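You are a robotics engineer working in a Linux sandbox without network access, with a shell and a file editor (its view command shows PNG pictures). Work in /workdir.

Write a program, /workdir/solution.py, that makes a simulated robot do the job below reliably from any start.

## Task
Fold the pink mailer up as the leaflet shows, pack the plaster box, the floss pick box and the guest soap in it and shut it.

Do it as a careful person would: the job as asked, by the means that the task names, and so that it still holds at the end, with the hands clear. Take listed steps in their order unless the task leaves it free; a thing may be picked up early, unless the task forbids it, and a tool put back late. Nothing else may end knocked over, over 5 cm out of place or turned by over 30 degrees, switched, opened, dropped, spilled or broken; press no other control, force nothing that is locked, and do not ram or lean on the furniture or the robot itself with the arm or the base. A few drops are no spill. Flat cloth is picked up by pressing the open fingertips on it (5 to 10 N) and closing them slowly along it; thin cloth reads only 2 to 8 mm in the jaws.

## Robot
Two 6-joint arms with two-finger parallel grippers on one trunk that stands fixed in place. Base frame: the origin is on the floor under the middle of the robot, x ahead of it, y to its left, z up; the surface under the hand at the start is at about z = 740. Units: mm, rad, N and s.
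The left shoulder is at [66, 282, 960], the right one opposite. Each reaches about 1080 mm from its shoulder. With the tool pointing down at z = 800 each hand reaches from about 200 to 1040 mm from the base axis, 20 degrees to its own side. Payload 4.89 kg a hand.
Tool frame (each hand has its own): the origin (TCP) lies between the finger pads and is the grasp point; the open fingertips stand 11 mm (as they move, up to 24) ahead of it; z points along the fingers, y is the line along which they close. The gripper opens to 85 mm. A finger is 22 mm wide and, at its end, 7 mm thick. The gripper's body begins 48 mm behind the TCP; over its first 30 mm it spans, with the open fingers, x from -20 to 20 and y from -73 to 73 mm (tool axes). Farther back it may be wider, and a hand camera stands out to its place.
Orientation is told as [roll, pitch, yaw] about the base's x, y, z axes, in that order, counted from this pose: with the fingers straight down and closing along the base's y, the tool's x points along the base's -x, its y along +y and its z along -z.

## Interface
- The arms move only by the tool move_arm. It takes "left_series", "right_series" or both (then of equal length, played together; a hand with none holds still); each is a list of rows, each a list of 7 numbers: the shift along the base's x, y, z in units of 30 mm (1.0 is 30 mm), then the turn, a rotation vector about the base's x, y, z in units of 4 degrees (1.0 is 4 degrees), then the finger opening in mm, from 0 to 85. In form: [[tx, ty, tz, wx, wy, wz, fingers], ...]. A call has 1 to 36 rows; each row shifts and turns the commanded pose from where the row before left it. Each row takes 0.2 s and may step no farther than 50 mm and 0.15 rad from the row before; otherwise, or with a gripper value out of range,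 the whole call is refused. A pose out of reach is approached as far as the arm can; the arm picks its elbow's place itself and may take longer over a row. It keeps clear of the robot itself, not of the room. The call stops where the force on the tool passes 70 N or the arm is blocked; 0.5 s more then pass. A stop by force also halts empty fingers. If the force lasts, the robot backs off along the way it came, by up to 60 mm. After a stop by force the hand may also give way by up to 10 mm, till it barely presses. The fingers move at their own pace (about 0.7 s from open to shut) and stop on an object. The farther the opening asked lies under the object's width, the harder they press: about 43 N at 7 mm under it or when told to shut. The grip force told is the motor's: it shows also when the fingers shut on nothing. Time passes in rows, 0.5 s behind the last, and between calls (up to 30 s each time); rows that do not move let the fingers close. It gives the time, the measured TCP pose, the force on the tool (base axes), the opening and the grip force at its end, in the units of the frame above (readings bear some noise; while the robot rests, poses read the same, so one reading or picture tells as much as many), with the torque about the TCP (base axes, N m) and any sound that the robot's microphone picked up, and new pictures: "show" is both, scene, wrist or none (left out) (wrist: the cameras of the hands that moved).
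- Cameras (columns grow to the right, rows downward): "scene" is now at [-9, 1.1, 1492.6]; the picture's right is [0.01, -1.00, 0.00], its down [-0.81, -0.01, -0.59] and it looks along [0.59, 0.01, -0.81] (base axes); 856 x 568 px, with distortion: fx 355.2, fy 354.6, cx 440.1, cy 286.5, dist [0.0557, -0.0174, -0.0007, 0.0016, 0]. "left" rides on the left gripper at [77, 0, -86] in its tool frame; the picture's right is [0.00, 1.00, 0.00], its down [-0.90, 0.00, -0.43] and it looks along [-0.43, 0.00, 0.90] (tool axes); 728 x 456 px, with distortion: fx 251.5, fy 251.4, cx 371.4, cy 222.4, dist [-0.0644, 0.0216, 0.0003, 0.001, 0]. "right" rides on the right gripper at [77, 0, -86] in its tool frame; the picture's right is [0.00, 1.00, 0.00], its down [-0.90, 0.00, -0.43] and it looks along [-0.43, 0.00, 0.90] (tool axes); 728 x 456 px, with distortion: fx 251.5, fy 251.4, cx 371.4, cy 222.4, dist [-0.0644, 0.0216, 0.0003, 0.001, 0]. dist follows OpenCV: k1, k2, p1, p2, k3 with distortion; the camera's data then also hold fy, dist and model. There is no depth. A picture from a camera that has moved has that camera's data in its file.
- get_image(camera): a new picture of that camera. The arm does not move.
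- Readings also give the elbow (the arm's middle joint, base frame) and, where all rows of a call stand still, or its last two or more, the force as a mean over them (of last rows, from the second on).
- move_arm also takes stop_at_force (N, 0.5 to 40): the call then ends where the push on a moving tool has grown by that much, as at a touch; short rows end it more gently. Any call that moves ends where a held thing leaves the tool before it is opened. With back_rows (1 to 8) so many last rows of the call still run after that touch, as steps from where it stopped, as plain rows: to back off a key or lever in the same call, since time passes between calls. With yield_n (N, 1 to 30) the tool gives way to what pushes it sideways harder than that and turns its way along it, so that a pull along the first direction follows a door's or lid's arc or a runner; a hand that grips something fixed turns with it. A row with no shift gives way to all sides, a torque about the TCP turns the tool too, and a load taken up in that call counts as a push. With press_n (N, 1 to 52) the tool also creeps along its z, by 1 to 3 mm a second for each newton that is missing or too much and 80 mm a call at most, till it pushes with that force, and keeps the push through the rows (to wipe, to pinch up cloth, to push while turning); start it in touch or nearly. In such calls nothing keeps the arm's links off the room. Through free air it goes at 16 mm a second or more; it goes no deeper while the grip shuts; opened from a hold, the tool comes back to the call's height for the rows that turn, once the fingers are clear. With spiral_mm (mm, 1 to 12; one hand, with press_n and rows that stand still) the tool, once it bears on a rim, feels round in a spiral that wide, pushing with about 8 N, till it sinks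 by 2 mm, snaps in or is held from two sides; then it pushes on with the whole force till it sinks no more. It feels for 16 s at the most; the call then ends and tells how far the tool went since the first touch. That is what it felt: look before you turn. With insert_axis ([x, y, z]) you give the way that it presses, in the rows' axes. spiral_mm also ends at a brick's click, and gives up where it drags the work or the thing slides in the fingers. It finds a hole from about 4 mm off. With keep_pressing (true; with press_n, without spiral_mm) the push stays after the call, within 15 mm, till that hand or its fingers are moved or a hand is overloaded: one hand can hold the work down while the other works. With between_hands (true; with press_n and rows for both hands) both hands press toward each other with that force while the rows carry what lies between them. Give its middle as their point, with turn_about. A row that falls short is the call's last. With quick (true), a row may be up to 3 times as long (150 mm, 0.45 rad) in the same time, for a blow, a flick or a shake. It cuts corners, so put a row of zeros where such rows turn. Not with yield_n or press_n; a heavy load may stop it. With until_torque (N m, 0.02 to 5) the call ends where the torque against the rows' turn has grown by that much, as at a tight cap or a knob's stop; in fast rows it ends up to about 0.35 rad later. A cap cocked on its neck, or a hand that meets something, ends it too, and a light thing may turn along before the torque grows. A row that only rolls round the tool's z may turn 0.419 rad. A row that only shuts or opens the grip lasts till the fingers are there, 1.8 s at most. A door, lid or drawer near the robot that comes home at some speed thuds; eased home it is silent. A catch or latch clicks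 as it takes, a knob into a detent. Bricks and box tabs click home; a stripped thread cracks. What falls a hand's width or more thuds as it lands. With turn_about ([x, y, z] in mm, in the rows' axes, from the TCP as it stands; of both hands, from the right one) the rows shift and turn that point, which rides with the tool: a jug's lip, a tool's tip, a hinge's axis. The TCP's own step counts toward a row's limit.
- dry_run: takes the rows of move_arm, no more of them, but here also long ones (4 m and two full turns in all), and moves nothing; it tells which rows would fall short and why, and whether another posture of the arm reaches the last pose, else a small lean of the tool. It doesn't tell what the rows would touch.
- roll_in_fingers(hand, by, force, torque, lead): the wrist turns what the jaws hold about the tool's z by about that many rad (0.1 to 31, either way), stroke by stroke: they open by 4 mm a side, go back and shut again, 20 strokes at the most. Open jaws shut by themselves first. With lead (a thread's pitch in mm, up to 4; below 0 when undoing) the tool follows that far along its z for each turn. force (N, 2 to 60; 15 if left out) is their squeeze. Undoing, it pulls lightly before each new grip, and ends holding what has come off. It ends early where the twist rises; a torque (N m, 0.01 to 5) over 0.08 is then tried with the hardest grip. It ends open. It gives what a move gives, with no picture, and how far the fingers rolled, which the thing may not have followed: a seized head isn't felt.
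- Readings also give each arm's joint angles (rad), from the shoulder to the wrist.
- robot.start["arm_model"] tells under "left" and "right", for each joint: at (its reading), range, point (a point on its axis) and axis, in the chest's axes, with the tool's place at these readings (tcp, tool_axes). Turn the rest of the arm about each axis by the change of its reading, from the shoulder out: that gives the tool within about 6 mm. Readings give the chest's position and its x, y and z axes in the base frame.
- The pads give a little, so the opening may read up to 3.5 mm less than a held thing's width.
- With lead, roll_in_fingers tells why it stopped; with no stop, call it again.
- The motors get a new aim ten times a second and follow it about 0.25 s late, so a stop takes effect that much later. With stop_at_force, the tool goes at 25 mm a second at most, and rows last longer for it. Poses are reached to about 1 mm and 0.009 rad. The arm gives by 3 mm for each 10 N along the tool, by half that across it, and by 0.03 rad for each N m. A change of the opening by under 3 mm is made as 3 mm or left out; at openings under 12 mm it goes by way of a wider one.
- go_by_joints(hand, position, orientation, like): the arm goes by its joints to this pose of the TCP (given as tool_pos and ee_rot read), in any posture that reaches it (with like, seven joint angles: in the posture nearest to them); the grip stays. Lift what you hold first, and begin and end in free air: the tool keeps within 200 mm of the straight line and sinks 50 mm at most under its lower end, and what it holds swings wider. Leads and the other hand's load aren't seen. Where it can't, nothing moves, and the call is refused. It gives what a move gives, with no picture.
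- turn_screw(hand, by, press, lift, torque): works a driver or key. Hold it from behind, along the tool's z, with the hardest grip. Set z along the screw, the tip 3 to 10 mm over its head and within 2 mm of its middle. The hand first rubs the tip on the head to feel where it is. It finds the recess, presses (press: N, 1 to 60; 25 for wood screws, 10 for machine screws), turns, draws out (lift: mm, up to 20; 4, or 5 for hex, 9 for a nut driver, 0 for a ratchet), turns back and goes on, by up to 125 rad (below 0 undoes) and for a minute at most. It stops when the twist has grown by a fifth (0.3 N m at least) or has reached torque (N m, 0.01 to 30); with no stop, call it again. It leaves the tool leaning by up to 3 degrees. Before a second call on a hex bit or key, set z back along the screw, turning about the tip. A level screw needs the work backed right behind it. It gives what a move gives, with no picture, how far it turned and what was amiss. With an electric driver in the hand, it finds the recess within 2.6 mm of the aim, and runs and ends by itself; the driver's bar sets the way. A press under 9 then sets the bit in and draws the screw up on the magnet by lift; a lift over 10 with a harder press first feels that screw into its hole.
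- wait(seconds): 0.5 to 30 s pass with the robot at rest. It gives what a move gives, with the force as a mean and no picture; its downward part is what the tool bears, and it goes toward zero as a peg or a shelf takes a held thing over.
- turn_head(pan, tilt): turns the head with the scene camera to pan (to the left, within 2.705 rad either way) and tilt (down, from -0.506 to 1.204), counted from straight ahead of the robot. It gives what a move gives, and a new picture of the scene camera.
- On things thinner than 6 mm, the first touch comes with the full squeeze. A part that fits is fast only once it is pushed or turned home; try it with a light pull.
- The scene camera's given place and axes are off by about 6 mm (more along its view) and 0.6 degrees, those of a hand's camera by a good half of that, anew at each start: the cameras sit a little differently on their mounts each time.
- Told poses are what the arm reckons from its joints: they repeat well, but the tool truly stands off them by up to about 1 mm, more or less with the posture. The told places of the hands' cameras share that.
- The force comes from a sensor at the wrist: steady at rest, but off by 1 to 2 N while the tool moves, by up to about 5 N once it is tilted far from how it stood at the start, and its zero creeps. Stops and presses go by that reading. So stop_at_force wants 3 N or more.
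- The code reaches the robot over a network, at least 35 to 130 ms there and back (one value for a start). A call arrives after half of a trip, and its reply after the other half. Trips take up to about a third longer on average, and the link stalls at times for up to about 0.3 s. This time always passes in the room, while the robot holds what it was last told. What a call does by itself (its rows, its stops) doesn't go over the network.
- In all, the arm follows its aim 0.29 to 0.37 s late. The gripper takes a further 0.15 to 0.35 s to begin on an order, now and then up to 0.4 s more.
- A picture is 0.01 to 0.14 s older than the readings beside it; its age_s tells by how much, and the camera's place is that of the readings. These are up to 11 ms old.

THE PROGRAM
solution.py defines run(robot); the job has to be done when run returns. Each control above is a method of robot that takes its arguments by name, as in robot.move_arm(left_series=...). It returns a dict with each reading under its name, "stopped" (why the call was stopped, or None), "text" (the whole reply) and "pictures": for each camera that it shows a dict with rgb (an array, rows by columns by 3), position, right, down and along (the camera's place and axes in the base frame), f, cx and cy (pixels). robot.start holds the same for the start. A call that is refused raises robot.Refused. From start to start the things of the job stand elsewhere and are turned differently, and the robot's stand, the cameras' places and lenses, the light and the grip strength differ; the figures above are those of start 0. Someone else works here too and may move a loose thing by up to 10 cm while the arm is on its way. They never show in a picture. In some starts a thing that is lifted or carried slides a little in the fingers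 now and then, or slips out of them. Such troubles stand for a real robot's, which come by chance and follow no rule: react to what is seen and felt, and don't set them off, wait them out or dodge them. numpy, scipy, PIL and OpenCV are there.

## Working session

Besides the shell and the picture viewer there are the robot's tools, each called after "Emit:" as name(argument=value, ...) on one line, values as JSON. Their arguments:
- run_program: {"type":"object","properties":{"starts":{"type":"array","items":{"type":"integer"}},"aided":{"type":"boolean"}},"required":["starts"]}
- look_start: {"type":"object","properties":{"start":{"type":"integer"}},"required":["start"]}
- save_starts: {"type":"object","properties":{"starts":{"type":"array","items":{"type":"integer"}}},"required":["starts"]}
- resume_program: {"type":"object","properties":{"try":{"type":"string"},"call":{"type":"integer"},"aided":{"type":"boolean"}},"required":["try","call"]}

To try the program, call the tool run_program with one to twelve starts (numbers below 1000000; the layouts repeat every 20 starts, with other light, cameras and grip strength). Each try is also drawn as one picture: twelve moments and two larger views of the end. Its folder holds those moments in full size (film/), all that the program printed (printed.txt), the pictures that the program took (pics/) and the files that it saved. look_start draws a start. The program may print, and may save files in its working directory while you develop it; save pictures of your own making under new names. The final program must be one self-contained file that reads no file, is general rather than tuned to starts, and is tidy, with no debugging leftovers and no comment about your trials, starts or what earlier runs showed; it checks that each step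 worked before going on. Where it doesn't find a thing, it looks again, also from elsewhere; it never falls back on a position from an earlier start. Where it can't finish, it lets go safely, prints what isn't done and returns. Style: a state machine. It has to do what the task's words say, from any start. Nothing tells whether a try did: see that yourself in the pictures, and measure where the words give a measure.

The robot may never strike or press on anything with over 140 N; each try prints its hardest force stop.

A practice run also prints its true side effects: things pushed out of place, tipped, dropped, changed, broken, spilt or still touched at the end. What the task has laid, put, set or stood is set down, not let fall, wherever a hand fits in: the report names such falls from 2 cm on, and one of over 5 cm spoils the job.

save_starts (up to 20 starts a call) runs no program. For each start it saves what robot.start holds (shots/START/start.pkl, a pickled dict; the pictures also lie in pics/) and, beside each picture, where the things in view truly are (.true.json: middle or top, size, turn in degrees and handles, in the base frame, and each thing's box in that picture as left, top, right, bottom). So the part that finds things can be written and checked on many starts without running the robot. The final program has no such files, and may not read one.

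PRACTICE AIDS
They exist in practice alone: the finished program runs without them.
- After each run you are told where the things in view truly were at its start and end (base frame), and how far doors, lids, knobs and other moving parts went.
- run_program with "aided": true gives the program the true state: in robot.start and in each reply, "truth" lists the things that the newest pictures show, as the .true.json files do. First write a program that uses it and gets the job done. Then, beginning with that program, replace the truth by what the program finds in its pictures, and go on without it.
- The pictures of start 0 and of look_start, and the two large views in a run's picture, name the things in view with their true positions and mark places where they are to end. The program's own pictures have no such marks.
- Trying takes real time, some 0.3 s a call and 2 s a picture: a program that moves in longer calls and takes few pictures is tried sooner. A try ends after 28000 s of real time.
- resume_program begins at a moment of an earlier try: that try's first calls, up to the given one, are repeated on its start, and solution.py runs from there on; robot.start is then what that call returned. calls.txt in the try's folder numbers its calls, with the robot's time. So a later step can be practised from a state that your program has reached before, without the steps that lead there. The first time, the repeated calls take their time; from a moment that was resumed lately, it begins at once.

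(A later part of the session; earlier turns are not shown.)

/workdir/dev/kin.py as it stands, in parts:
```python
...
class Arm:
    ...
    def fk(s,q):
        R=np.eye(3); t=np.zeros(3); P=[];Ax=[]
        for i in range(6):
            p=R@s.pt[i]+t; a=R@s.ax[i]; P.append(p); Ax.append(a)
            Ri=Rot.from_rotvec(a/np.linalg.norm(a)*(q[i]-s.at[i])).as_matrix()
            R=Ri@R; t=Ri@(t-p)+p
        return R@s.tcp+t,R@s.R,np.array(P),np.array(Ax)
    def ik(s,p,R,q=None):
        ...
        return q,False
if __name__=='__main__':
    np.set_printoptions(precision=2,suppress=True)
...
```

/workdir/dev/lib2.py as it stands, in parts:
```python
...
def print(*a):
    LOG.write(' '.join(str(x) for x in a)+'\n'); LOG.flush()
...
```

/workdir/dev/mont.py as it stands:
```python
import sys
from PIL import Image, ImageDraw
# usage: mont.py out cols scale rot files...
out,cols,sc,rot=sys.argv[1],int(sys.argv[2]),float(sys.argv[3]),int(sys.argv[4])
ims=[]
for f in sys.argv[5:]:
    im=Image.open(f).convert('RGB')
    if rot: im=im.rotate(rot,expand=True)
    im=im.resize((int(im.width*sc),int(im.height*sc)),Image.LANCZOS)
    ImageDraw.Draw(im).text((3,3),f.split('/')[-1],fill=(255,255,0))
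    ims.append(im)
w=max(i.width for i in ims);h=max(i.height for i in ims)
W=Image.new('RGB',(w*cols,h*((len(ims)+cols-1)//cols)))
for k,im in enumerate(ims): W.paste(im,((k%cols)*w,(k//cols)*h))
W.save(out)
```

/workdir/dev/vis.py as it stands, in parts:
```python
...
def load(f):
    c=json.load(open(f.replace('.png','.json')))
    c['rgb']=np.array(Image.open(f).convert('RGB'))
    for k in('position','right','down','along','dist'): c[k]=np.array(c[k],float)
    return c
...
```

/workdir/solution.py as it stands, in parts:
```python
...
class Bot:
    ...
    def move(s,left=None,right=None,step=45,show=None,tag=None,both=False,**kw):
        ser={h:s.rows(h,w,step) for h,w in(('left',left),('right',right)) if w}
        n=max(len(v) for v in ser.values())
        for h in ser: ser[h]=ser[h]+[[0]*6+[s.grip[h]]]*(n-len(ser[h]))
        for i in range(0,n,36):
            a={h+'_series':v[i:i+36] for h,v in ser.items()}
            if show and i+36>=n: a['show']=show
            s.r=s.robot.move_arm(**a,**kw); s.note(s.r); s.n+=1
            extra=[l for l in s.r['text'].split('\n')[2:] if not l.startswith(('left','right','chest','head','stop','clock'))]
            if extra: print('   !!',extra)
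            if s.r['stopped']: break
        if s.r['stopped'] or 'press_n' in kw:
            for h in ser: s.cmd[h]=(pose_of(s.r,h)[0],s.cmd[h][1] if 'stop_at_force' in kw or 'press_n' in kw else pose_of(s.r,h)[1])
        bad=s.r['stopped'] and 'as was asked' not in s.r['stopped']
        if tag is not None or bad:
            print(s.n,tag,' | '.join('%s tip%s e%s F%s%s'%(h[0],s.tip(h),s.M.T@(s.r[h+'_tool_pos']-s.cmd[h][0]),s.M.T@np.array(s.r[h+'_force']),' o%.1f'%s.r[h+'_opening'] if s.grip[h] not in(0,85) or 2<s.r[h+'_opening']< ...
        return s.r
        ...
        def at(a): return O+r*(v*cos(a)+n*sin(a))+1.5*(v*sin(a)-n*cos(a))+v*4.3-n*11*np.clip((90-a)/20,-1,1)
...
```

View /tmp/leaf.png

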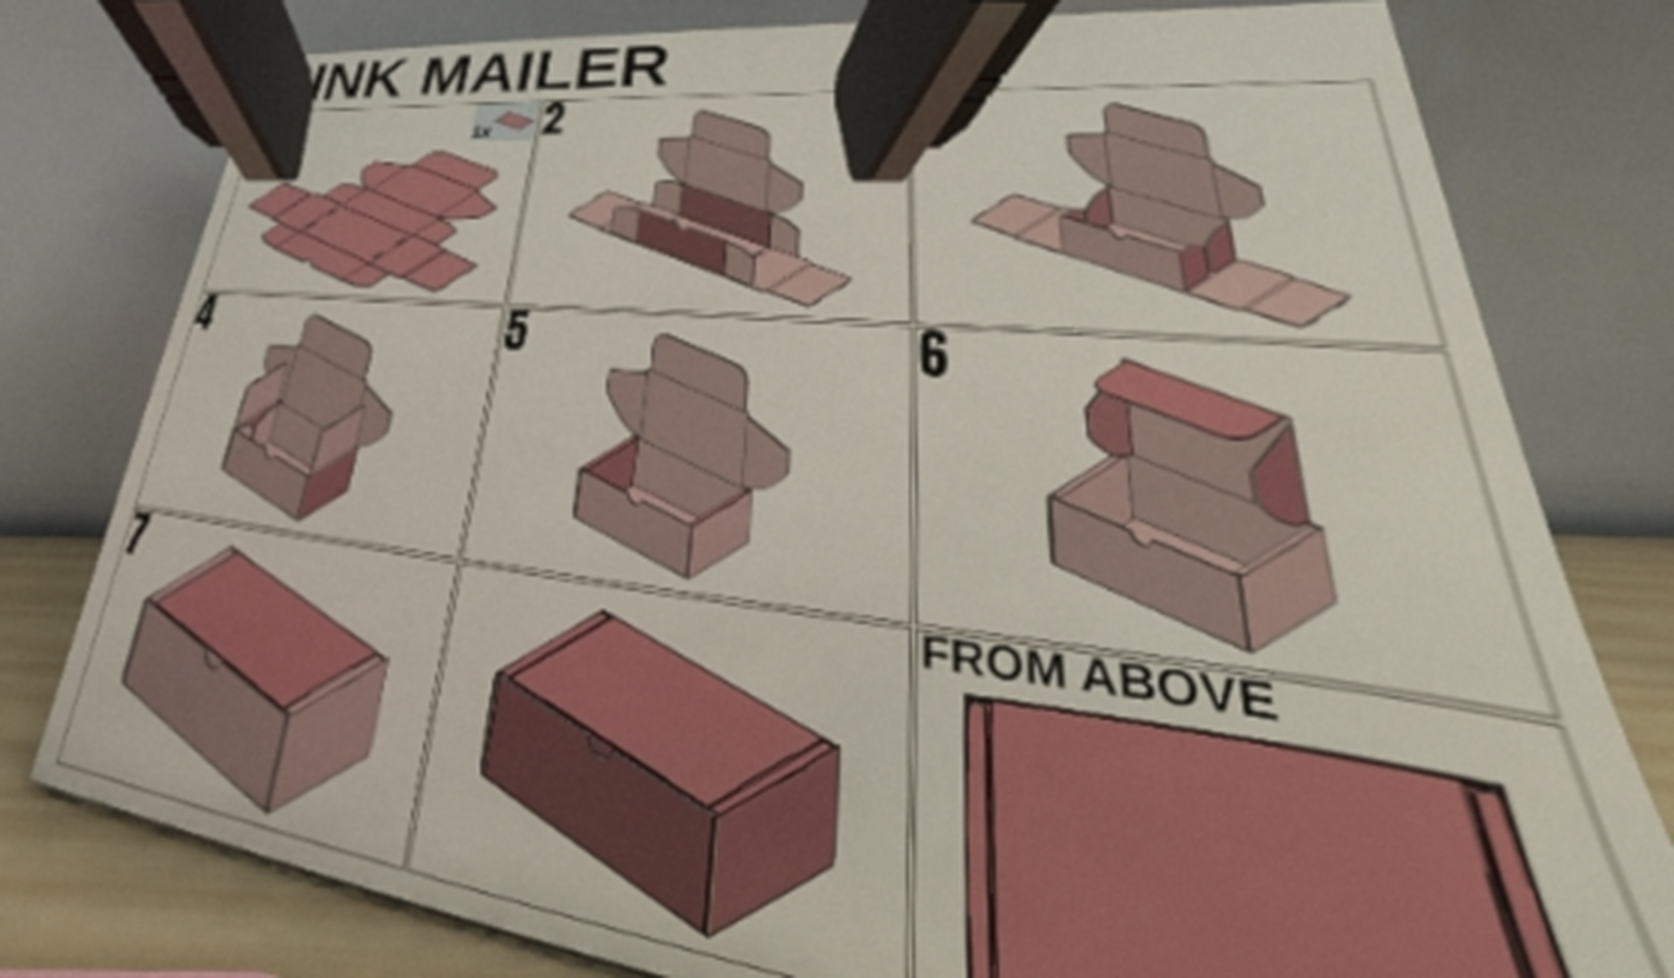

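View /tmp/mosaic.png

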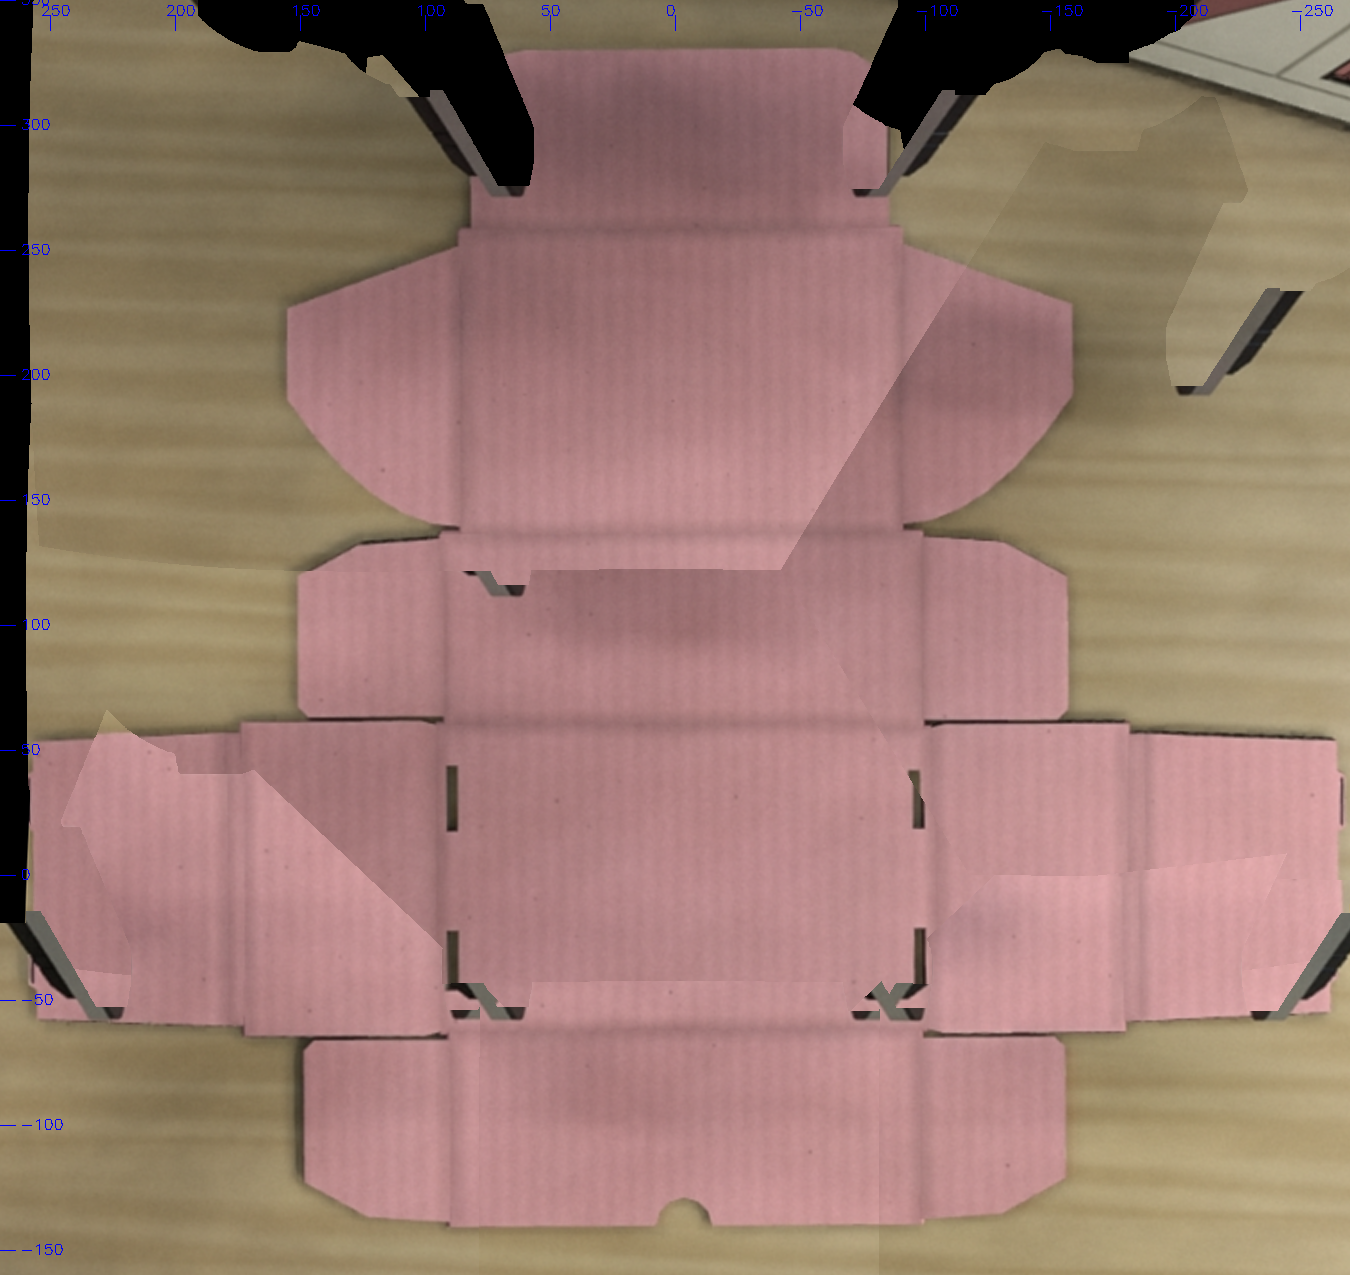

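```bash
cd /workdir && ls -la --time-style=full-iso runs/012_start0 runs/012_start0/pics | head -30; tail -3 runs/012_start0/calls.txt | cut -c1-300; ls -la --time-style=full-iso solution.py; cat runs/012_start0/printed.txt | head
```

```text
runs/012_start0:
total 1476
drwxr-xr-x  4 agent agent    4096 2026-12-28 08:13:29.182345774 +0000 .
drwxr-xr-x 13 agent agent    4096 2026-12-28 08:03:02.510326398 +0000 ..
-rw-r--r--  1 agent agent     984 1970-01-01 00:00:00.000000000 +0000 calls.txt
drwxr-xr-x  2 agent agent    4096 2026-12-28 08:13:29.158345773 +0000 film
-rw-r--r--  1 agent agent 1478315 1970-01-01 00:00:00.000000000 +0000 film.png
-rw-r--r--  1 agent agent    1949 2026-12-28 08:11:38.102150917 +0000 log.txt
drwxr-xr-x  2 agent agent    4096 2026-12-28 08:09:26.393808163 +0000 pics
-rw-r--r--  1 agent agent       0 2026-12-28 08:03:03.026631400 +0000 printed.txt
-rw-r--r--  1 agent agent    7737 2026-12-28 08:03:02.518727954 +0000 solution.py

runs/012_start0/pics:
total 4480
drwxr-xr-x 2 agent agent   4096 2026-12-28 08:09:26.393808163 +0000 .
drwxr-xr-x 4 agent agent   4096 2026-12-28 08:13:29.182345774 +0000 ..
-rw-r--r-- 1 agent agent    272 1970-01-01 00:00:00.000000000 +0000 000_left.json
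-rw-r--r-- 1 agent agent 420183 1970-01-01 00:00:00.000000000 +0000 000_left.png
-rw-r--r-- 1 agent agent    272 1970-01-01 00:00:00.000000000 +0000 000_right.json
-rw-r--r-- 1 agent agent 412036 1970-01-01 00:00:00.000000000 +0000 000_right.png
-rw-r--r-- 1 agent agent    269 1970-01-01 00:00:00.000000000 +0000 000_scene.json
-rw-r--r-- 1 agent agent 578391 1970-01-01 00:00:00.000000000 +0000 000_scene.png
-rw-r--r-- 1 agent agent    264 1970-01-01 00:00:00.000000000 +0000 012_left.json
-rw-r--r-- 1 agent agent 387563 1970-01-01 00:00:00.000000000 +0000 012_left.png
-rw-r--r-- 1 agent agent    267 1970-01-01 00:00:00.000000000 +0000 014_left.json
-rw-r--r-- 1 agent agent 386492 1970-01-01 00:00:00.000000000 +0000 014_left.png
-rw-r--r-- 1 agent agent    265 1970-01-01 00:00:00.000000000 +0000 023_left.json
-rw-r--r-- 1 agent agent 385590 1970-01-01 00:00:00.000000000 +0000 023_left.png
-rw-r--r-- 1 agent agent    268 1970-01-01 00:00:00.000000000 +0000 025_left.json
-rw-r--r-- 1 agent agent 388260 1970-01-01 00:00:00.000000000 +0000 025_left.png
50 69.3 s move_arm
51 70.5 s move_arm
52 71.4 s move_arm
-rw-r--r-- 1 agent agent 7737 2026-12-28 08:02:13.355893538 +0000 solution.py
```

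```bash
cd /workdir && for d in runs/*; do echo $d $(stat -c %y $d/solution.py | cut -c12-19) log $(stat -c %y $d/log.txt 2>/dev/null| cut -c12-19) end $(stat -c %y $d/film | cut -c12-19) $(tail -1 $d/calls.txt) pics $(ls $d/pics/*.png | wc -l) first $(head -1 $d/calls.txt); done; nproc; top -bn1 | head -12
```

```text
runs/002_start0 06:16:41 log end 06:19:05 16 31.7 s move_arm pics 18 first 1 2.2 s move_arm
runs/003_start0 06:28:04 log end 06:36:40 39 49.5 s get_image pics 18 first 1 3.0 s move_arm
runs/004_start0 06:37:56 log 06:43:39 end 06:45:17 32 49.4 s get_image pics 15 first 1 3.3 s move_arm
runs/005_start0 06:46:23 log 06:49:13 end 06:50:57 22 23.1 s get_image pics 10 first 1 3.2 s move_arm
runs/006_start0 06:52:03 log 06:56:19 end 06:57:43 32 40.6 s get_image pics 14 first 1 3.2 s move_arm
runs/007_start0 06:58:50 log 07:13:41 end 07:15:28 60 120.4 s get_image pics 13 first 1 3.2 s move_arm
runs/008_start0 07:20:39 log 07:24:06 end 07:26:02 16 26.0 s get_image pics 8 first 1 3.4 s move_arm
runs/009_start0 07:27:33 log 07:31:30 end 07:33:39 14 26.6 s get_image pics 7 first 1 4.0 s move_arm
runs/010_start0 07:34:56 log 07:41:49 end 07:44:03 43 39.8 s get_image pics 19 first 1 4.0 s move_arm
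runs/011_start0 07:47:42 log 07:59:47 end 08:01:32 38 84.9 s get_image pics 13 first 1 4.0 s move_arm
runs/012_start0 08:03:02 log 08:11:38 end 08:13:29 52 71.4 s move_arm pics 11 first 1 4.0 s move_arm
2
top - 08:17:34 up  2:12,  0 users,  load average: 0.00, 0.00, 0.00
Tasks: 79 total, 1 running, 78 sleep, 0 d-sleep, 0 stopped, 0 zombie
%Cpu(s):  2.3 us,  2.3 sy,  0.0 ni, 93.0 id,  0.0 wa,  0.0 hi,  0.0 si,  2.3 st 
MiB Mem :   3984.7 total,   3872.8 free,    209.6 used,     51.2 buff/cache     
MiB Swap:      0.0 total,      0.0 free,      0.0 used.   3775.2 avail Mem 

  PID USER      PR  NI    VIRT    RES    SHR S  %CPU  %MEM     TIME+ COMMAND
    1 root      10 -10   64768  12824  10072 S   0.0   0.3   0:18.91 process_a+
    2 root      20   0       0      0      0 S   0.0   0.0   0:00.00 kthreadd
    3 root      20   0       0      0      0 S   0.0   0.0   0:00.00 pool_work+
    4 root       0 -20       0      0      0 I   0.0   0.0   0:00.00 kworker/R+
    5 root       0 -20       0      0      0 I   0.0   0.0   0:00.00 kworker/R+
```

```bash
cd /workdir
python3 - <<'E'
import pickle,numpy as np
st=pickle.load(open('shots/0/start.pkl','rb'))
for k,v in st['arm_model']['left'].items(): print(k,np.round(v,3).tolist())
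print([k for k in st])
print(st['text'][:3000])
E
python3 dev/mont.py /tmp/a.png 2 0.9 0 runs/012_start0/film/*.png 2>/dev/null; ls runs/012_start0/film
```

```text
at [-0.04, -0.009, 0.0, 1.771, 1.762, 1.571, -0.04]
range [[-2.967, 2.967], [-1.658, 1.955], [0.0, 0.0], [0.035, 2.862], [-1.152, 4.765], [-2.967, 2.967], [-3.054, 3.054]]
point [[60.0, 420.0, 0.0], [65.6, 282.1, 0.0], [65.6, 282.1, 0.0], [56.6, 412.9, 425.0], [441.1, 428.3, 350.4], [446.3, 301.4, 350.4], [546.2, 305.5, 250.4]]
axis [[0.0, 0.0, -1.0], [-0.04, 0.999, 0.0], [0.0, 0.0, 0.0], [-0.04, 0.999, 0.0], [0.04, -0.999, 0.0], [0.999, 0.04, 0.0], [-0.0, -0.0, 1.0]]
00_0s.png
01_5s.png
02_10s.png
03_21s.png
04_26s.png
05_33s.png
06_39s.png
07_44s.png
08_50s.png
09_62s.png
10_68s.png
11_71s.pngTraceback (most recent call last):
  File "<stdin>", line 3, in <module>
    return _wrapfunc(a, 'round', decimals=decimals, out=out)
    return _wrapit(obj, method, *args, **kwds)
    result = getattr(arr, method)(*args, **kwds)
numpy._core._exceptions._UFuncOutputCastingError: Cannot cast ufunc 'multiply' output from dtype('float64') to dtype('bool') with casting rule 'same_kind'
```

View /workdir/runs/012_start0/film/03_21s.png

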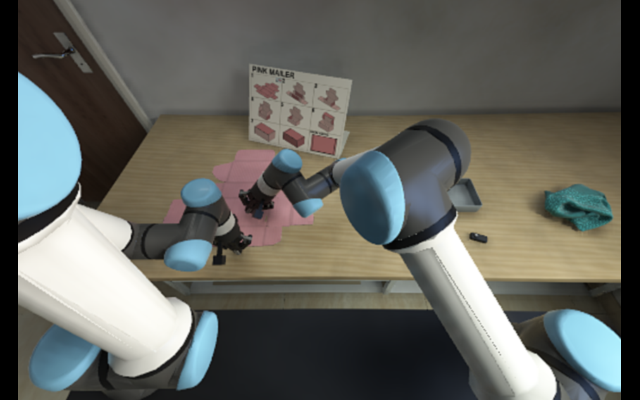

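```bash
cd /workdir && python3 - <<'E'
import pickle,numpy as np
st=pickle.load(open('shots/0/start.pkl','rb'))
print(st['arm_model']['left'])
print([k for k in st])
print(st.get('text','')[:1500])
E
cat runs/012_start0/calls.txt | head -14
```

```text
{'at': [-0.04014, -0.00855, 0.0, 1.77081, 1.76243, 1.57097, -0.04014], 'range': [[-2.96706, 2.96706], [-1.65806, 1.95477], [0.0, 0.0], [0.03491, 2.86234], [-1.15192, 4.76475], [-2.96706, 2.96706], [-3.05433, 3.05433]], 'point': [[60.0, 420.0, 0.0], [65.6, 282.1, 0.0], [65.6, 282.1, 0.0], [56.6, 412.9, 425.0], [441.1, 428.3, 350.4], [446.3, 301.4, 350.4], [546.2, 305.5, 250.4]], 'axis': [[0.0, 0.0, -1.0], [-0.0402, 0.9992, 0.0], [0.0, 0.0, 0.0], [-0.0402, 0.9992, 0.0], [0.0402, -0.9992, 0.0], [0.9992, 0.0402, 0.0002], [-0.0002, -0.0002, 1.0]], 'slides': [False, False, False, False, False, False, False], 'tcp': [546.2, 305.5, 108.4], 'tool_axes': [[-1.0, -0.0001, -0.0002], [-0.0001, 1.0, 0.0002], [0.0002, 0.0002, -1.0]]}
['stopped', 'text', 'clock', 'left_tool_pos', 'left_ee_rot', 'left_force', 'left_wrist_torque', 'left_opening', 'left_finger_force', 'left_joint angles', 'left_elbow', 'right_tool_pos', 'right_ee_rot', 'right_force', 'right_wrist_torque', 'right_opening', 'right_finger_force', 'right_joint angles', 'right_elbow', 'chest position', 'chest axes', 'head pan, tilt', 'pictures', 'arm_model']
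clock: 0.0
left_tool_pos: [546.3, 305.6, 1068.5]
left_ee_rot: [0.0, 0.0, 0.0]
left_force: [0.0, 0.0, 0.0]
left_wrist_torque: [0.0, 0.0, 0.0]
left_opening: 85.1
left_finger_force: 0.0
left_joint angles: [-0.04, -0.009, 0.0, 1.772, 1.763, 1.571, -0.04]
left_elbow: [57.1, 413.0, 1385.0]
right_tool_pos: [566.6, -224.8, 981.3]
right_ee_rot: [0.0, -0.002, 0.0]
right_force: [0.0, 0.0, 0.0]
right_wrist_torque: [0.0, 0.0, 0.0]
right_opening: 85.1
right_finger_force: 0.0
right_joint angles: [0.119, 0.157, 0.0, 1.826, 1.983, 1.571, 0.117]
right_elbow: [124.8, -404.9, 1380.0]
chest position: [0.1, 0.1, 959.9]
chest axes: [[1.0, 0.0, 0.0], [0.0, 1.0, 0.0], [0.0, 0.0, 1.0]]
head pan, tilt: [0.014, 0.935]
1 4.0 s move_arm
2 5.4 s move_arm
3 8.0 s move_arm
4 10.4 s move_arm
5 11.4 s move_arm
6 14.2 s move_arm
7 15.6 s move_arm
8 16.8 s move_arm
9 16.9 s get_image
10 17.9 s move_arm
11 18.0 s get_image
12 19.2 s move_arm
13 21.1 s move_arm
14 22.1 s move_arm
```

```bash
cd /workdir && cat > dev/lib3.py <<'E'
import numpy as np, json, time, os
from scipy.spatial.transform import Rotation as Rot
np.set_printoptions(precision=1,suppress=True,linewidth=200)
R0=np.diag([-1.,1,-1])
X,Y,Z=np.eye(3)
A=lambda *v:np.array(v,float)
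sin=lambda d:np.sin(np.radians(d)); cos=lambda d:np.cos(np.radians(d))
def rot(axis,deg):
    a=np.array(axis,float); return Rot.from_rotvec(a/np.linalg.norm(a)*np.radians(deg)).as_matrix()
def ori(yaw=0,lu=0,lv=0):
    l=np.hypot(lu,lv); R=rot(Z,yaw)@R0
    return R if l<1e-6 else rot([-lv,lu,0],l)@R
def tipz(o): return 11+np.sqrt(57.5**2-(37-(85-o)/2)**2)-44
def pose_of(r,h):
    return np.array(r[h+'_tool_pos'],float), Rot.from_euler('xyz',r[h+'_ee_rot']).as_matrix()@R0
LOG=open('log.txt','w'); T0=time.time()
def print(*a):
    LOG.write(' '.join(str(x) for x in a)+'\n'); LOG.flush()
try: START=int(os.getcwd().split('start')[-1].split('_')[0])
except Exception: START=0
SHORT={'front wall':'F','back wall':'B','lid':'lid','tuck flap':'flap'}
H=('left','right')
class Bot:
    def __init__(s,robot):
        s.robot=robot; s.r=robot.start; s.n=0
        s.cmd={h:pose_of(s.r,h) for h in H}
        s.grip={h:float(np.clip(s.r[h+'_opening'],0,85)) for h in H}
        for h in H:
            if s.grip[h]<2: s.grip[h]=0
        s.T={}; s.C=A(0,0,740); s.M=np.eye(3); s.ang={}
        s.note(robot.start)
    def note(s,r):
        for t in r.get('truth',[]):
            n=t['name'].replace('pink mailer ',''); s.T[n]=t
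            if 'now' in t: s.ang[SHORT.get(n,''.join(w[0] for w in n.split()))]=t['now']
    def angles(s,tag='',cams=('scene',),frame=False):
        seen={}; m=''
        for cam in cams:
            r=s.robot.get_image(camera=cam); s.note(r); s.n+=1
            for t in r['truth']:
                n=t['name'].replace('pink mailer ','')
                if 'now' in t: seen[SHORT.get(n,''.join(w[0] for w in n.split()))]=t['now']
                if n=='pink mailer': m='M%s yaw%.0f tilt%s'%([int(v) for v in t['centre']],t['yaw']+90,t['tilt'])
        print('  #%d t=%.0f'%(s.n,s.r['clock']),tag,m,' '.join('%s=%.0f'%kv for kv in sorted(seen.items()) if abs(kv[1])>0.6))
        if frame: s.frame()
    def frame(s):
        m=s.T['pink mailer']; s.C=A(*m['centre'][:2],740); s.M=rot(Z,m['yaw']+90)
    def W(s,p): return s.C+s.M@np.array(p,float)
    def pose(s,p,R,o=0,y=0,step=None):
        w=(s.W(p-R@A(0,y,tipz(o))),s.M@R,o)
        return w if step is None else w+(step,)
    def tip(s,h):
        p,R=pose_of(s.r,h); return s.M.T@(p+R[:,2]*tipz(np.clip(s.r[h+'_opening'],0,85))-s.C)
    def force(s,h): return s.M.T@np.array(s.r[h+'_force'],float)
    def rows(s,h,way,step=48,rstep=0.148):
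        p0,Rr=s.cmd[h]; rows=[]
        for w in way:
            p=p0 if w is None else np.array(w[0],float); w=w or (p,)
            R=Rr if len(w)<2 or w[1] is None else w[1]
            if len(w)>2 and w[2] is not None: s.grip[h]=w[2]
            rv=Rot.from_matrix(R@Rr.T).as_rotvec()
            n=int(max(1,np.ceil(np.linalg.norm(p-p0)/(w[3] if len(w)>3 else step)),np.ceil(np.linalg.norm(rv)/rstep)))
            rows+=[[float(v) for v in list((p-p0)/n/30)+list(np.degrees(rv)/n/4)+[s.grip[h]]]]*n
            p0,Rr=p,R
        s.cmd[h]=(p0,Rr)
        return rows
    def move(s,left=None,right=None,step=48,show=None,tag=None,both=False,**kw):
        ser={h:s.rows(h,w,step) for h,w in(('left',left),('right',right)) if w}
        n=max(len(v) for v in ser.values())
        for h in ser: ser[h]=ser[h]+[[0]*6+[s.grip[h]]]*(n-len(ser[h]))
        for i in range(0,n,36):
            a={h+'_series':v[i:i+36] for h,v in ser.items()}
            if show and i+36>=n: a['show']=show
            s.r=s.robot.move_arm(**a,**kw); s.note(s.r); s.n+=1
            extra=[l for l in s.r['text'].split('\n')[1:] if l and not l.startswith(('left','right','chest','head','stop','clock'))]
            if extra: print('   !!',s.n,str(extra)[:300])
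            if s.r['stopped']: break
        if s.r['stopped'] or 'press_n' in kw:
            for h in ser: s.cmd[h]=(pose_of(s.r,h)[0],s.cmd[h][1] if 'stop_at_force' in kw or 'press_n' in kw else pose_of(s.r,h)[1])
        bad=s.r['stopped'] and 'as was asked' not in s.r['stopped']
        off=any(np.linalg.norm(s.r[h+'_tool_pos']-s.cmd[h][0])>8 for h in ser)
        if tag is not None or bad or off:
            print(s.n,tag,' | '.join('%s tip%s e%s F%s%s'%(h[0],s.tip(h),s.M.T@(s.r[h+'_tool_pos']-s.cmd[h][0]),s.force(h),' o%.1f'%s.r[h+'_opening'] if s.grip[h] not in(0,85) or 2<s.r[h+'_opening']<83 else '') for h in (H if both else ser)),s.r['stopped'][:200] if bad else 'touch' if s.r['stopped'] else '')
        return s.r
    def go(s,h,*way,**kw): return s.move(**{h:list(way)},**kw)
    def by(s,h,d,o=None,step=48): return (s.cmd[h][0]+s.M@np.array(d,float),None,o,step)
    def rel(s,h,d,**kw): return s.go(h,(s.cmd[h][0]+s.M@np.array(d,float),),**kw)
    def sync(s,h): s.cmd[h]=pose_of(s.r,h)
    def hold_way(s,u,v,R,o=0,high=120):
        low=11*abs(R[2,0])+(o/2+7)*abs(R[2,1])
        return [s.pose(A(u,v,high),R,o),s.pose(A(u,v,low+16),R,o),s.pose(A(u,v,low+5),R,o)]
    def press(s,h,f): s.go(h,None,None,None,press_n=f,insert_axis=[0,0,-1],keep_pressing=True)
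    def unhold(s,h,up=40):
        s.rel(h,[0,0,up]); s.sync(h)
    def lift_way(s,hinge,d,L,R,high=60):
        half=11*abs(R[:,0]@d)+7*abs(R[:,1]@d); p=hinge*[1,1,0]+d*(L+half+6)
        return [s.pose(p+Z*high,R),s.pose(p+Z*14,R),s.pose(p+Z*3,R)]
    def lift(s,h,hinge,d,L,R,push=14,to=52):
        s.rel(h,[0,0,-7],step=0.7,stop_at_force=4)
        s.go(h,s.by(h,[0,0,0.5]),s.by(h,Z*0.5-d*10,step=3.5),None,None,tag='edge')
        for k in range(3):
            f=s.force(h)@d
            if f>5: break
            s.go(h,s.by(h,-d*3.5),None,None,tag='edge+')
        p=s.cmd[h][0]-s.M@d*(push-f)/2.5; r=L-push/2.5
        way=[(p,)]+[(p+s.M@(d*r*(cos(t)-1)+Z*(r*sin(t))),) for t in np.arange(0,to+1,4)]
        s.go(h,*way,None,tag='arc')
        return s.force(h)@d>2.5
    def sweep(s,hinge,d,L,R,th,depth,o=0,step=None):
        """the corner of the finger that faces the hinge pushes a panel of length L that stands at th"""
        e=d*cos(th)+Z*sin(th); n=d*sin(th)-Z*cos(th)
        K=hinge+1.5*n+(L*e-depth*Z if th<90 else (L-depth)*e)
        y,x=R[:,1]@d,R[:,0]@d
        if abs(y)>abs(x): return s.pose(K,R,o,-np.sign(y)*(o/2+7),step)
        return s.pose(K+np.sign(x)*R[:,0]*11,R,o,0,step)
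    def wrap(s,O,a,n,R,r,eps,t=1.5,omin=0,wide=60,step=None):
        C=r*A(-cos(eps),sin(eps))+t*A(-sin(eps),-cos(eps))
        nB=C[1]-7*np.clip((100-eps)/20,0,1)
        o=max(nB+t,omin)+np.interp(eps,[105,125],[12,0])
        if eps<90: o=max(o,wide)
        o=float(np.clip(o,0,85))
        return s.pose(O+a*(C[0]-11*abs(R[:,0]@a))+n*nB,R,o,np.sign(R[:,1]@n)*o/2,step)
E
cat > dev/e13.py <<'E'
def run(robot):
    b=Bot(robot); b.frame(); var=START//20
    L,Rr='left','right'
    Rl=ori(0); Rf=ori(-90)
    hF=A(-61.5,-15,1.5)
    b.move(right=b.hold_way(30,-45,ori(0,0,-30),high=150),left=[b.pose(A(-156,-25,200),Rl)]+b.lift_way(hF,-X,77.5,Rl))
    b.press(Rr,45)
    hF=A(-61.5,-25,1.5)
    for k in range(2):
        if k: b.go(L,*b.lift_way(hF,-X,77.5,Rl,70))
        if b.lift(L,hF,-X,77.5,Rl,14+3*k): break
    b.angles('front lifted')
    hT=A(258,-30,1.5)
    b.go(L,b.by(L,[-25,0,0]),b.pose(A(-150,60,170),Rl),b.pose(A(100,100,170),ori(-45)),*b.lift_way(hT,X,71,Rf,100))
    for k in range(2):
        if k: b.go(L,*b.lift_way(hT,X,71,Rf,70))
        if b.lift(L,hT,X,71,Rf,13+3*k): break
    b.angles('flap lifted',('left',))
    b.unhold(Rr,40)
    hF=A(-61.5,-70,1.5)
    b.move(right=b.hold_way(0,-160,ori(0,0,-42),high=70),left=[b.by(L,[25,0,0]),b.pose(A(320,0,120),Rf),b.pose(A(0,60,150),ori(-30)),b.pose(A(-165,-70,70),Rl),b.pose(A(-160,-70,8),Rl)])
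    b.press(Rr,45)
    b.angles('rest',('scene','right'),frame=True)
    sw=lambda t:b.sweep(hF,-X,77.5,Rl,t,16)
    b.go(L,*[sw(t) for t in list(range(16,130,8))+[133,138,141]],None,tag='front over')
    b.angles('front over')
    if var==1: robot.wait(seconds=6); b.n+=1; b.angles('waited')
    if var==2:
        for k in range(2): b.go(L,*[sw(t) for t in(125,105,85,70,85,105,125,135,141)],None,tag='again')
        b.angles('again')
    if var==3:
        b.go(L,sw(145),sw(149),None,None,tag='hard'); b.angles('hard')
    b.go(L,*[sw(t) for t in(125,105,85,65)],b.by(L,[-115,0,20]))
    b.angles('front rest')
    hT=A(258,-60,1.5); hB=A(61.5,-60,1.5)
    b.go(L,b.pose(A(-120,-20,130),Rl),b.pose(A(100,0,130),ori(-45)),b.pose(A(342,-60,90),Rf),b.pose(A(342,-60,8),Rf))
    way=[b.sweep(hT,X,71,Rf,t,16) for t in(18,24,30)]
    way+=[b.sweep(hB,X,r,Rf,t,d) for t,r,d in[(11,260,20),(15,258,22),(20,256,24)]+[(t,254,25) for t in range(26,91,6)]]
    b.go(L,*way,tag='back up'); b.angles('back up')
    bk=lambda t,r,l:b.sweep(hB,X,r,ori(-90,l),t,0,step=20)
    b.go(L,bk(100,210,15),bk(108,170,30),bk(116,125,30),bk(124,100,30),bk(132,92,30),bk(138,92,30),bk(141,92,30),None,tag='back over'); b.angles('back over')
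    if var==1: robot.wait(seconds=2); b.n+=1
    if var==3: b.go(L,bk(145,92,30),bk(148,92,30),None,None,tag='hard'); b.angles('hard')
    Rh=ori(0,0,15)
    b.go(L,bk(125,95,30),bk(105,100,30),bk(85,110,30),b.pose(A(170,-40,120),ori(-90,20)),b.pose(A(200,40,200),ori(-80,10)))
    b.go(L,b.pose(A(190,230,230),ori(-40)),b.pose(A(0,200,200),Rh),*b.hold_way(0,55,Rh,high=130))
    b.press(L,35)
    b.angles('back rest',('scene','left'),frame=True)
    b.unhold(Rr,30)
    side=-1; h=Rr; Re=ori(90*side,0,68*side); a=-side*Y
    b.go(h,b.pose(A(-60,side*230,90),ori(60*side,0,55*side),60))
    for sg in(-1,1):
        O=A(sg*63.5,side*95,24); n=-sg*X
        wr=lambda e,r=45,**k:b.wrap(O,a,n,Re,r,e,omin=12,**k)
        p=wr(-28,48)
        b.go(h,(p[0]+b.M@A(0,side*55,25),p[1],p[2]),p,tag='ear0')
        b.go(h,*[wr(e) for e in range(-14,170,13)],None,None,tag='ear'); b.angles('ear in',('scene',h))
        p=wr(95,40)
        b.go(h,wr(140),wr(115,42),p,(p[0]+b.M@A(0,side*85,30),p[1],p[2]))
        b.angles('ear rest',(h,))
    R=ori(0); d=side*Y; hI=A(0,side*178.5,1.5); hO=A(0,side*98.5,1.5)
    b.go(h,b.pose(A(0,side*250,90),ori(45*side,0,35*side)),*b.lift_way(hI,d,79.5,R,60))
    for k in range(2):
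        if k: b.go(h,*b.lift_way(hI,d,79.5,R,70))
        if b.lift(h,hI,d,79.5,R,11+3*k): break
    b.angles('side lifted')
    b.go(h,b.by(h,d*25),b.pose(A(0,side*278,40),R,0),b.pose(A(0,side*275,8),R,0),*[b.sweep(hI,d,79.5,R,t,16) for t in(16,22,28)],
         *[b.sweep(hO,d,r,R,t,dp,o) for t,r,dp,o in[(18,154,18,0),(24,153,20,0)]+[(t,152,20,min(60,(t-24)*2)) for t in range(32,89,8)]],tag='side up')
    b.angles('side up',('scene',h))
    O=A(0,side*95.5,78.5)
    wr=lambda e,r=50:b.wrap(O,-Z,-d,R,r,e,t=4.5)
    b.go(h,*[wr(e,54) for e in range(15,91,12)],tag='roll 90'); b.angles('roll 90',('scene',h))
    b.go(h,*[wr(e) for e in range(96,170,8)],None,tag='roll 170'); b.angles('roll 170',('scene',h))
    b.go(h,b.pose(O-Z*50,R,0),None,None,None,None,tag='pinch',both=True); b.angles('pinch',('scene',h,L))
    b.go(h,b.pose(O-Z*50,R,30),None,None,None,b.pose(O+Z*60,R,30),tag='open'); b.angles('open',('scene',h,L))
E
cat > dev/fake.py <<'E'
"""offline reach check: python3 dev/fake.py solution.py start"""
import sys,pickle,json,os,numpy as np
sys.path.insert(0,'/workdir/dev')
from kin import Arm,R0
from scipy.spatial.transform import Rotation as Rot
def segd(p,q,r,s):
    t=np.linspace(0,1,9)[:,None]; a=p+(q-p)*t; b=r+(s-r)*t
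    return np.linalg.norm(a[:,None]-b[None],axis=2).min()
class Fake:
    class Refused(Exception): pass
    def __init__(s,n):
        s.start=pickle.load(open('/workdir/shots/%d/start.pkl'%(n%20),'rb'))
        s.truth=json.load(open('/workdir/shots/%d/pics/000_scene.true.json'%(n%20)))['things']
        s.start['truth']=s.truth
        s.arm={h:Arm(s.start,h) for h in('left','right')}; s.q={h:s.arm[h].at.copy() for h in s.arm}
        s.p={h:np.array(s.start[h+'_tool_pos'],float) for h in s.arm}; s.R={h:Rot.from_euler('xyz',s.start[h+'_ee_rot']).as_matrix()@R0 for h in s.arm}
        s.o={h:85. for h in s.arm}; s.t=0; s.n=0; s.F={h:np.zeros(3) for h in s.arm}; s.trace=[]
    def reply(s,stopped=None):
        s.n+=1
        r={'stopped':stopped,'text':'','clock':s.t,'truth':s.truth,'pictures':{}}
        for h in s.arm:
            r[h+'_tool_pos']=s.p[h].copy(); r[h+'_ee_rot']=Rot.from_matrix(s.R[h]@R0.T).as_euler('xyz'); r[h+'_opening']=s.o[h]; r[h+'_force']=s.F[h]; r[h+'_finger_force']=0
        return r
    def get_image(s,camera): s.t+=.1; return s.reply()
    def wait(s,seconds): s.t+=seconds; return s.reply()
    def caps(s,h):
        t,R,P,Ax=s.arm[h].fk(s.q[h]); z=R[:,2]
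        return [('grip',t-z*60,t-z*140,42),('cam',t-z*95+R[:,0]*60,t-z*95+R[:,0]*88,22),('link',t-z*55+R[:,1]*50,t-z*55-R[:,1]*50,20),('tip',t+z*8,t-z*30,14),
                ('w3',t-z*140,t-z*290,42),('w2',t-z*242,P[4]+(P[4]-(t-z*242))*.4,42),('w1',P[4],P[3],42),('fore',P[3],P[2],45)]
    def move_arm(s,left_series=None,right_series=None,stop_at_force=None,quick=False,**k):
        ser={h:v for h,v in(('left',left_series),('right',right_series)) if v}
        n=len(next(iter(ser.values()))); assert n<=36; bad=set()
        if stop_at_force: n=min(n,max(1,n//2))
        for i in range(n):
            for h,v in ser.items():
                r=np.array(v[i]); m=3 if quick else 1
                assert np.linalg.norm(r[:3])*30<=50*m and np.radians(np.linalg.norm(r[3:6])*4)<=.15*m and 0<=r[6]<=85,r
                s.p[h]=s.p[h]+r[:3]*30; s.R[h]=Rot.from_rotvec(np.radians(r[3:6]*4)).as_matrix()@s.R[h]; s.o[h]=r[6]
                if np.linalg.norm(r[:2])>1e-6: s.F[h]=-np.r_[r[:2],0]/np.linalg.norm(r[:2])*10
                a=s.arm[h]; q,ok=a.ik(s.p[h],s.R[h],s.q[h])
                if not ok: bad.add(h+' unreachable')
                if np.abs(q-s.q[h]).max()>.45*m: bad.add(h+' jump')
                s.q[h]=q
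                for j in range(6):
                    if not a.rng[j,0]+.08<q[j]<a.rng[j,1]-.1: bad.add('%s joint%d'%(h,j))
                if abs(np.sin(q[4]))<.25: bad.add(h+' singular')
                for nm,p,e,rad in s.caps(h):
                    if nm not in('tip',) and min(p[2],e[2])-rad*(.8 if nm in('grip','link') else 1)<744: bad.add('%s %s low'%(h,nm))
            for a in s.caps('left'):
                for b in s.caps('right'):
                    if segd(a[1],a[2],b[1],b[2])<a[3]+b[3]+12: bad.add('near %s-%s'%(a[0],b[0]))
            s.trace.append({h:(s.p[h].copy(),s.R[h].copy(),s.o[h],s.q[h].copy()) for h in s.arm})
        s.t+=n*.2+.65
        if bad: print('call',s.n+1,sorted(bad),{h:(s.p[h].round().tolist(),s.q[h].round(2).tolist()) for h in ser})
        return s.reply('as was asked' if stop_at_force else None)
if __name__=='__main__':
    src=open(sys.argv[1]).read(); n=int(sys.argv[2]); os.makedirs('/tmp/f_start%d'%n,exist_ok=True); os.chdir('/tmp/f_start%d'%n)
    g={}; exec(compile(src,'solution','exec'),g); f=Fake(n); g['run'](f); print('calls',f.n,'time',round(f.t))
E
cat dev/lib3.py dev/e13.py > solution.py; python3 dev/fake.py solution.py 0; cat /tmp/f_start0/log.txt | grep -v '#'
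```

```text
call 33 ['right fore low', 'right w1 low', 'right w2 low'] {'right': ([382.0, 153.0, 771.0], [0.54, 1.04, 2.03, 3.98, 0.65, 2.58])}
call 34 ['right fore low', 'right w1 low', 'right w2 low'] {'right': ([447.0, 233.0, 773.0], [0.6, 1.1, 1.72, 3.77, 0.7, 2.64])}
call 37 ['right fore low', 'right w1 low', 'right w2 low'] {'right': ([455.0, 110.0, 802.0], [0.39, 0.94, 2.04, 3.73, 0.54, 2.4])}
call 39 ['right w2 low'] {'right': ([630.0, 153.0, 771.0], [0.35, 1.14, 1.49, 3.33, 0.51, 2.34])}
call 40 ['right fore low', 'right w2 low'] {'right': ([565.0, 233.0, 773.0], [0.5, 1.16, 1.46, 3.5, 0.62, 2.54])}
call 43 ['right fore low', 'right w2 low'] {'right': ([557.0, 110.0, 802.0], [0.32, 0.97, 1.81, 3.44, 0.49, 2.29])}
calls 66 time 101
4 edge l tip[-146.  -15.   -0.] e[-0.  0.  0.] F[-10.   0.   0.] 
5 arc l tip[-116.8  -15.    56.7] e[-0.  0.  0.] F[-10.   0.   0.] 
9 edge l tip[332. -30.  -0.] e[-0.  0.  0.] F[10.  0.  0.] 
10 arc l tip[305.5 -30.   51.9] e[-0.  0.  0.] F[10.  0.  0.] 
17 front over l tip[-25.6 -70.   41.4] e[-0.  0.  0.] F[-10.   0.   0.] 
22 back up l tip[ 87.7 -60.  229.8] e[ 0. -0.  0.] F[10.  0.  0.] 
24 back over l tip[ -3.  -60.   57.1] e[ 0. -0.  0.] F[10.  0.  0.] 
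33 ear0 r tip[-124.4 -140.8   24. ] e[-0. -0. -0.] F[  0. -10.   0.] o60.0 
34 ear r tip[-58.8 -55.4  24. ] e[-0. -0. -0.] F[ 8.2 -5.7  0. ] o12.3 
39 ear0 r tip[ 124.4 -140.8   24. ] e[ 0. -0. -0.] F[  0. -10.   0.] o60.0 
40 ear r tip[ 58.8 -55.4  24. ] e[ 0. -0. -0.] F[-8.2 -5.7  0. ] o12.3 
47 edge r tip[  -0. -261.    0.] e[0. 0. 0.] F[  0. -10.   0.] 
48 arc r tip[  -0.  -231.7   59.2] e[0. 0. 0.] F[  0. -10.   0.] 
50 side up r tip[   0.  -142.3  133.4] e[0. 0. 0.] F[  0. -10.   0.] o60.0 
53 roll 90 r tip[  0.  -79.2  85.8] e[0. 0. 0.] F[  0. -10.   0.] o65.6 
56 roll 170 r tip[  0.  -90.4  30.5] e[0. 0. 0.] F[ 0. 10.  0.] o19.3 
59 pinch l tip[ 0.  55.   6.8] e[0. 0. 0.] F[ 0. 10.  0.] | r tip[  0.  -95.5  28.5] e[0. 0. 0.] F[ 0. 10.  0.] 
63 open r tip[  0.  -95.5 138.5] e[ 0.  0. -0.] F[ 0. 10.  0.] o30.0 
```

```bash
cd /workdir && cat > /tmp/t.py <<'E'
import sys,os; sys.path.insert(0,'/workdir/dev'); os.chdir('/tmp')
exec(open('/workdir/dev/lib3.py').read().split('LOG=')[0])
import pickle; from kin import Arm
st=pickle.load(open('/workdir/shots/0/start.pkl','rb'))
for h,side in(('right',-1),('left',1)):
  a=Arm(st,h)
  for cx,cy in((480,290),(480,150),(480,0)):
    for u in(-60,60):
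      o=[]
      for lean in(45,50,55,60,65,70):
        q=a.at.copy()
        for k in np.linspace(0.1,1,10):
            R=ori(90*side*k,0,lean*side*k); p=A(cx+u,cy+side*55,764)-R[:,2]*24
            q,ok=a.ik(p,R,q)
        t,R,P,Ax=a.fk(q); o.append('%d:%4d(%.2f,%.2f)'%(lean,min(P[3][2],P[4][2])-740,q[2],q[4]))
      print(h,cx,cy,u,' '.join(o))
E
python3 /tmp/t.py
```

```text
right 480 290 -60 45: 158(1.85,0.99) 50: 135(1.86,0.92) 55: 111(1.87,0.86) 60:  85(1.86,0.79) 65:  58(1.84,0.73) 70:  31(1.80,0.68)
right 480 290 60 45: 164(1.60,0.93) 50: 142(1.61,0.86) 55: 118(1.62,0.79) 60:  92(1.62,0.72) 65:  64(1.60,0.65) 70:  36(1.56,0.59)
right 480 150 -60 45: 171(2.18,0.88) 50: 150(2.20,0.80) 55: 128(2.20,0.72) 60: 103(2.20,0.63) 65:  77(2.18,0.55) 70:  48(2.15,0.48)
right 480 150 60 45: 178(1.91,0.85) 50: 158(1.93,0.76) 55: 136(1.93,0.68) 60: 112(1.93,0.59) 65:  86(1.92,0.51) 70:  57(1.89,0.43)
right 480 0 -60 45: 200(2.45,0.79) 50: 186(2.46,0.70) 55: 171(2.47,0.61) 60: 156(2.48,0.52) 65: 142(2.48,0.44) 70: 129(2.47,0.35)
right 480 0 60 45: 203(2.14,0.79) 50: 188(2.15,0.70) 55: 172(2.16,0.61) 60: 156(2.16,0.52) 65: 141(2.16,0.44) 70: 125(2.16,0.35)
left 480 290 -60 45: 264(2.47,0.98) 50: 255(2.44,0.95) 55: 245(2.41,0.92) 60: 233(2.38,0.89) 65: 219(2.35,0.87) 70: 204(2.31,0.85)
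left 480 290 60 45: 255(2.16,0.90) 50: 246(2.14,0.85) 55: 237(2.11,0.80) 60: 225(2.08,0.76) 65: 213(2.05,0.73) 70: 199(2.01,0.70)
left 480 150 -60 45: 240(2.55,0.83) 50: 232(2.55,0.77) 55: 224(2.53,0.71) 60: 215(2.52,0.66) 65: 204(2.49,0.62) 70: 193(2.46,0.58)
left 480 150 60 45: 234(2.22,0.81) 50: 224(2.22,0.74) 55: 214(2.21,0.67) 60: 204(2.20,0.60) 65: 194(2.17,0.54) 70: 184(2.14,0.49)
left 480 0 -60 45: 200(2.45,0.79) 50: 186(2.46,0.70) 55: 171(2.47,0.61) 60: 156(2.48,0.52) 65: 142(2.48,0.44) 70: 129(2.47,0.35)
left 480 0 60 45: 203(2.14,0.79) 50: 188(2.15,0.70) 55: 172(2.16,0.61) 60: 156(2.16,0.52) 65: 140(2.16,0.44) 70: 125(2.16,0.35)
```

```bash
cd /workdir && sed -i 's/0,68\*side)/0,57*side)/; s/ori(60\*side,0,55\*side)/ori(60*side,0,50*side)/' dev/e13.py && cat dev/lib3.py dev/e13.py > solution.py; python3 dev/fake.py solution.py 0; cat > dev/last.sh <<'E'
#!/bin/bash
# last.sh [n] : logs of the last n runs
for d in $(ls -d /workdir/runs/* | tail -${1:-1}); do echo "== $d $(stat -c %y $d/solution.py | cut -c12-19) - $(stat -c %y $d/log.txt | cut -c12-19)"; cat $d/log.txt; done; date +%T
E
```

```text
calls 66 time 101
```

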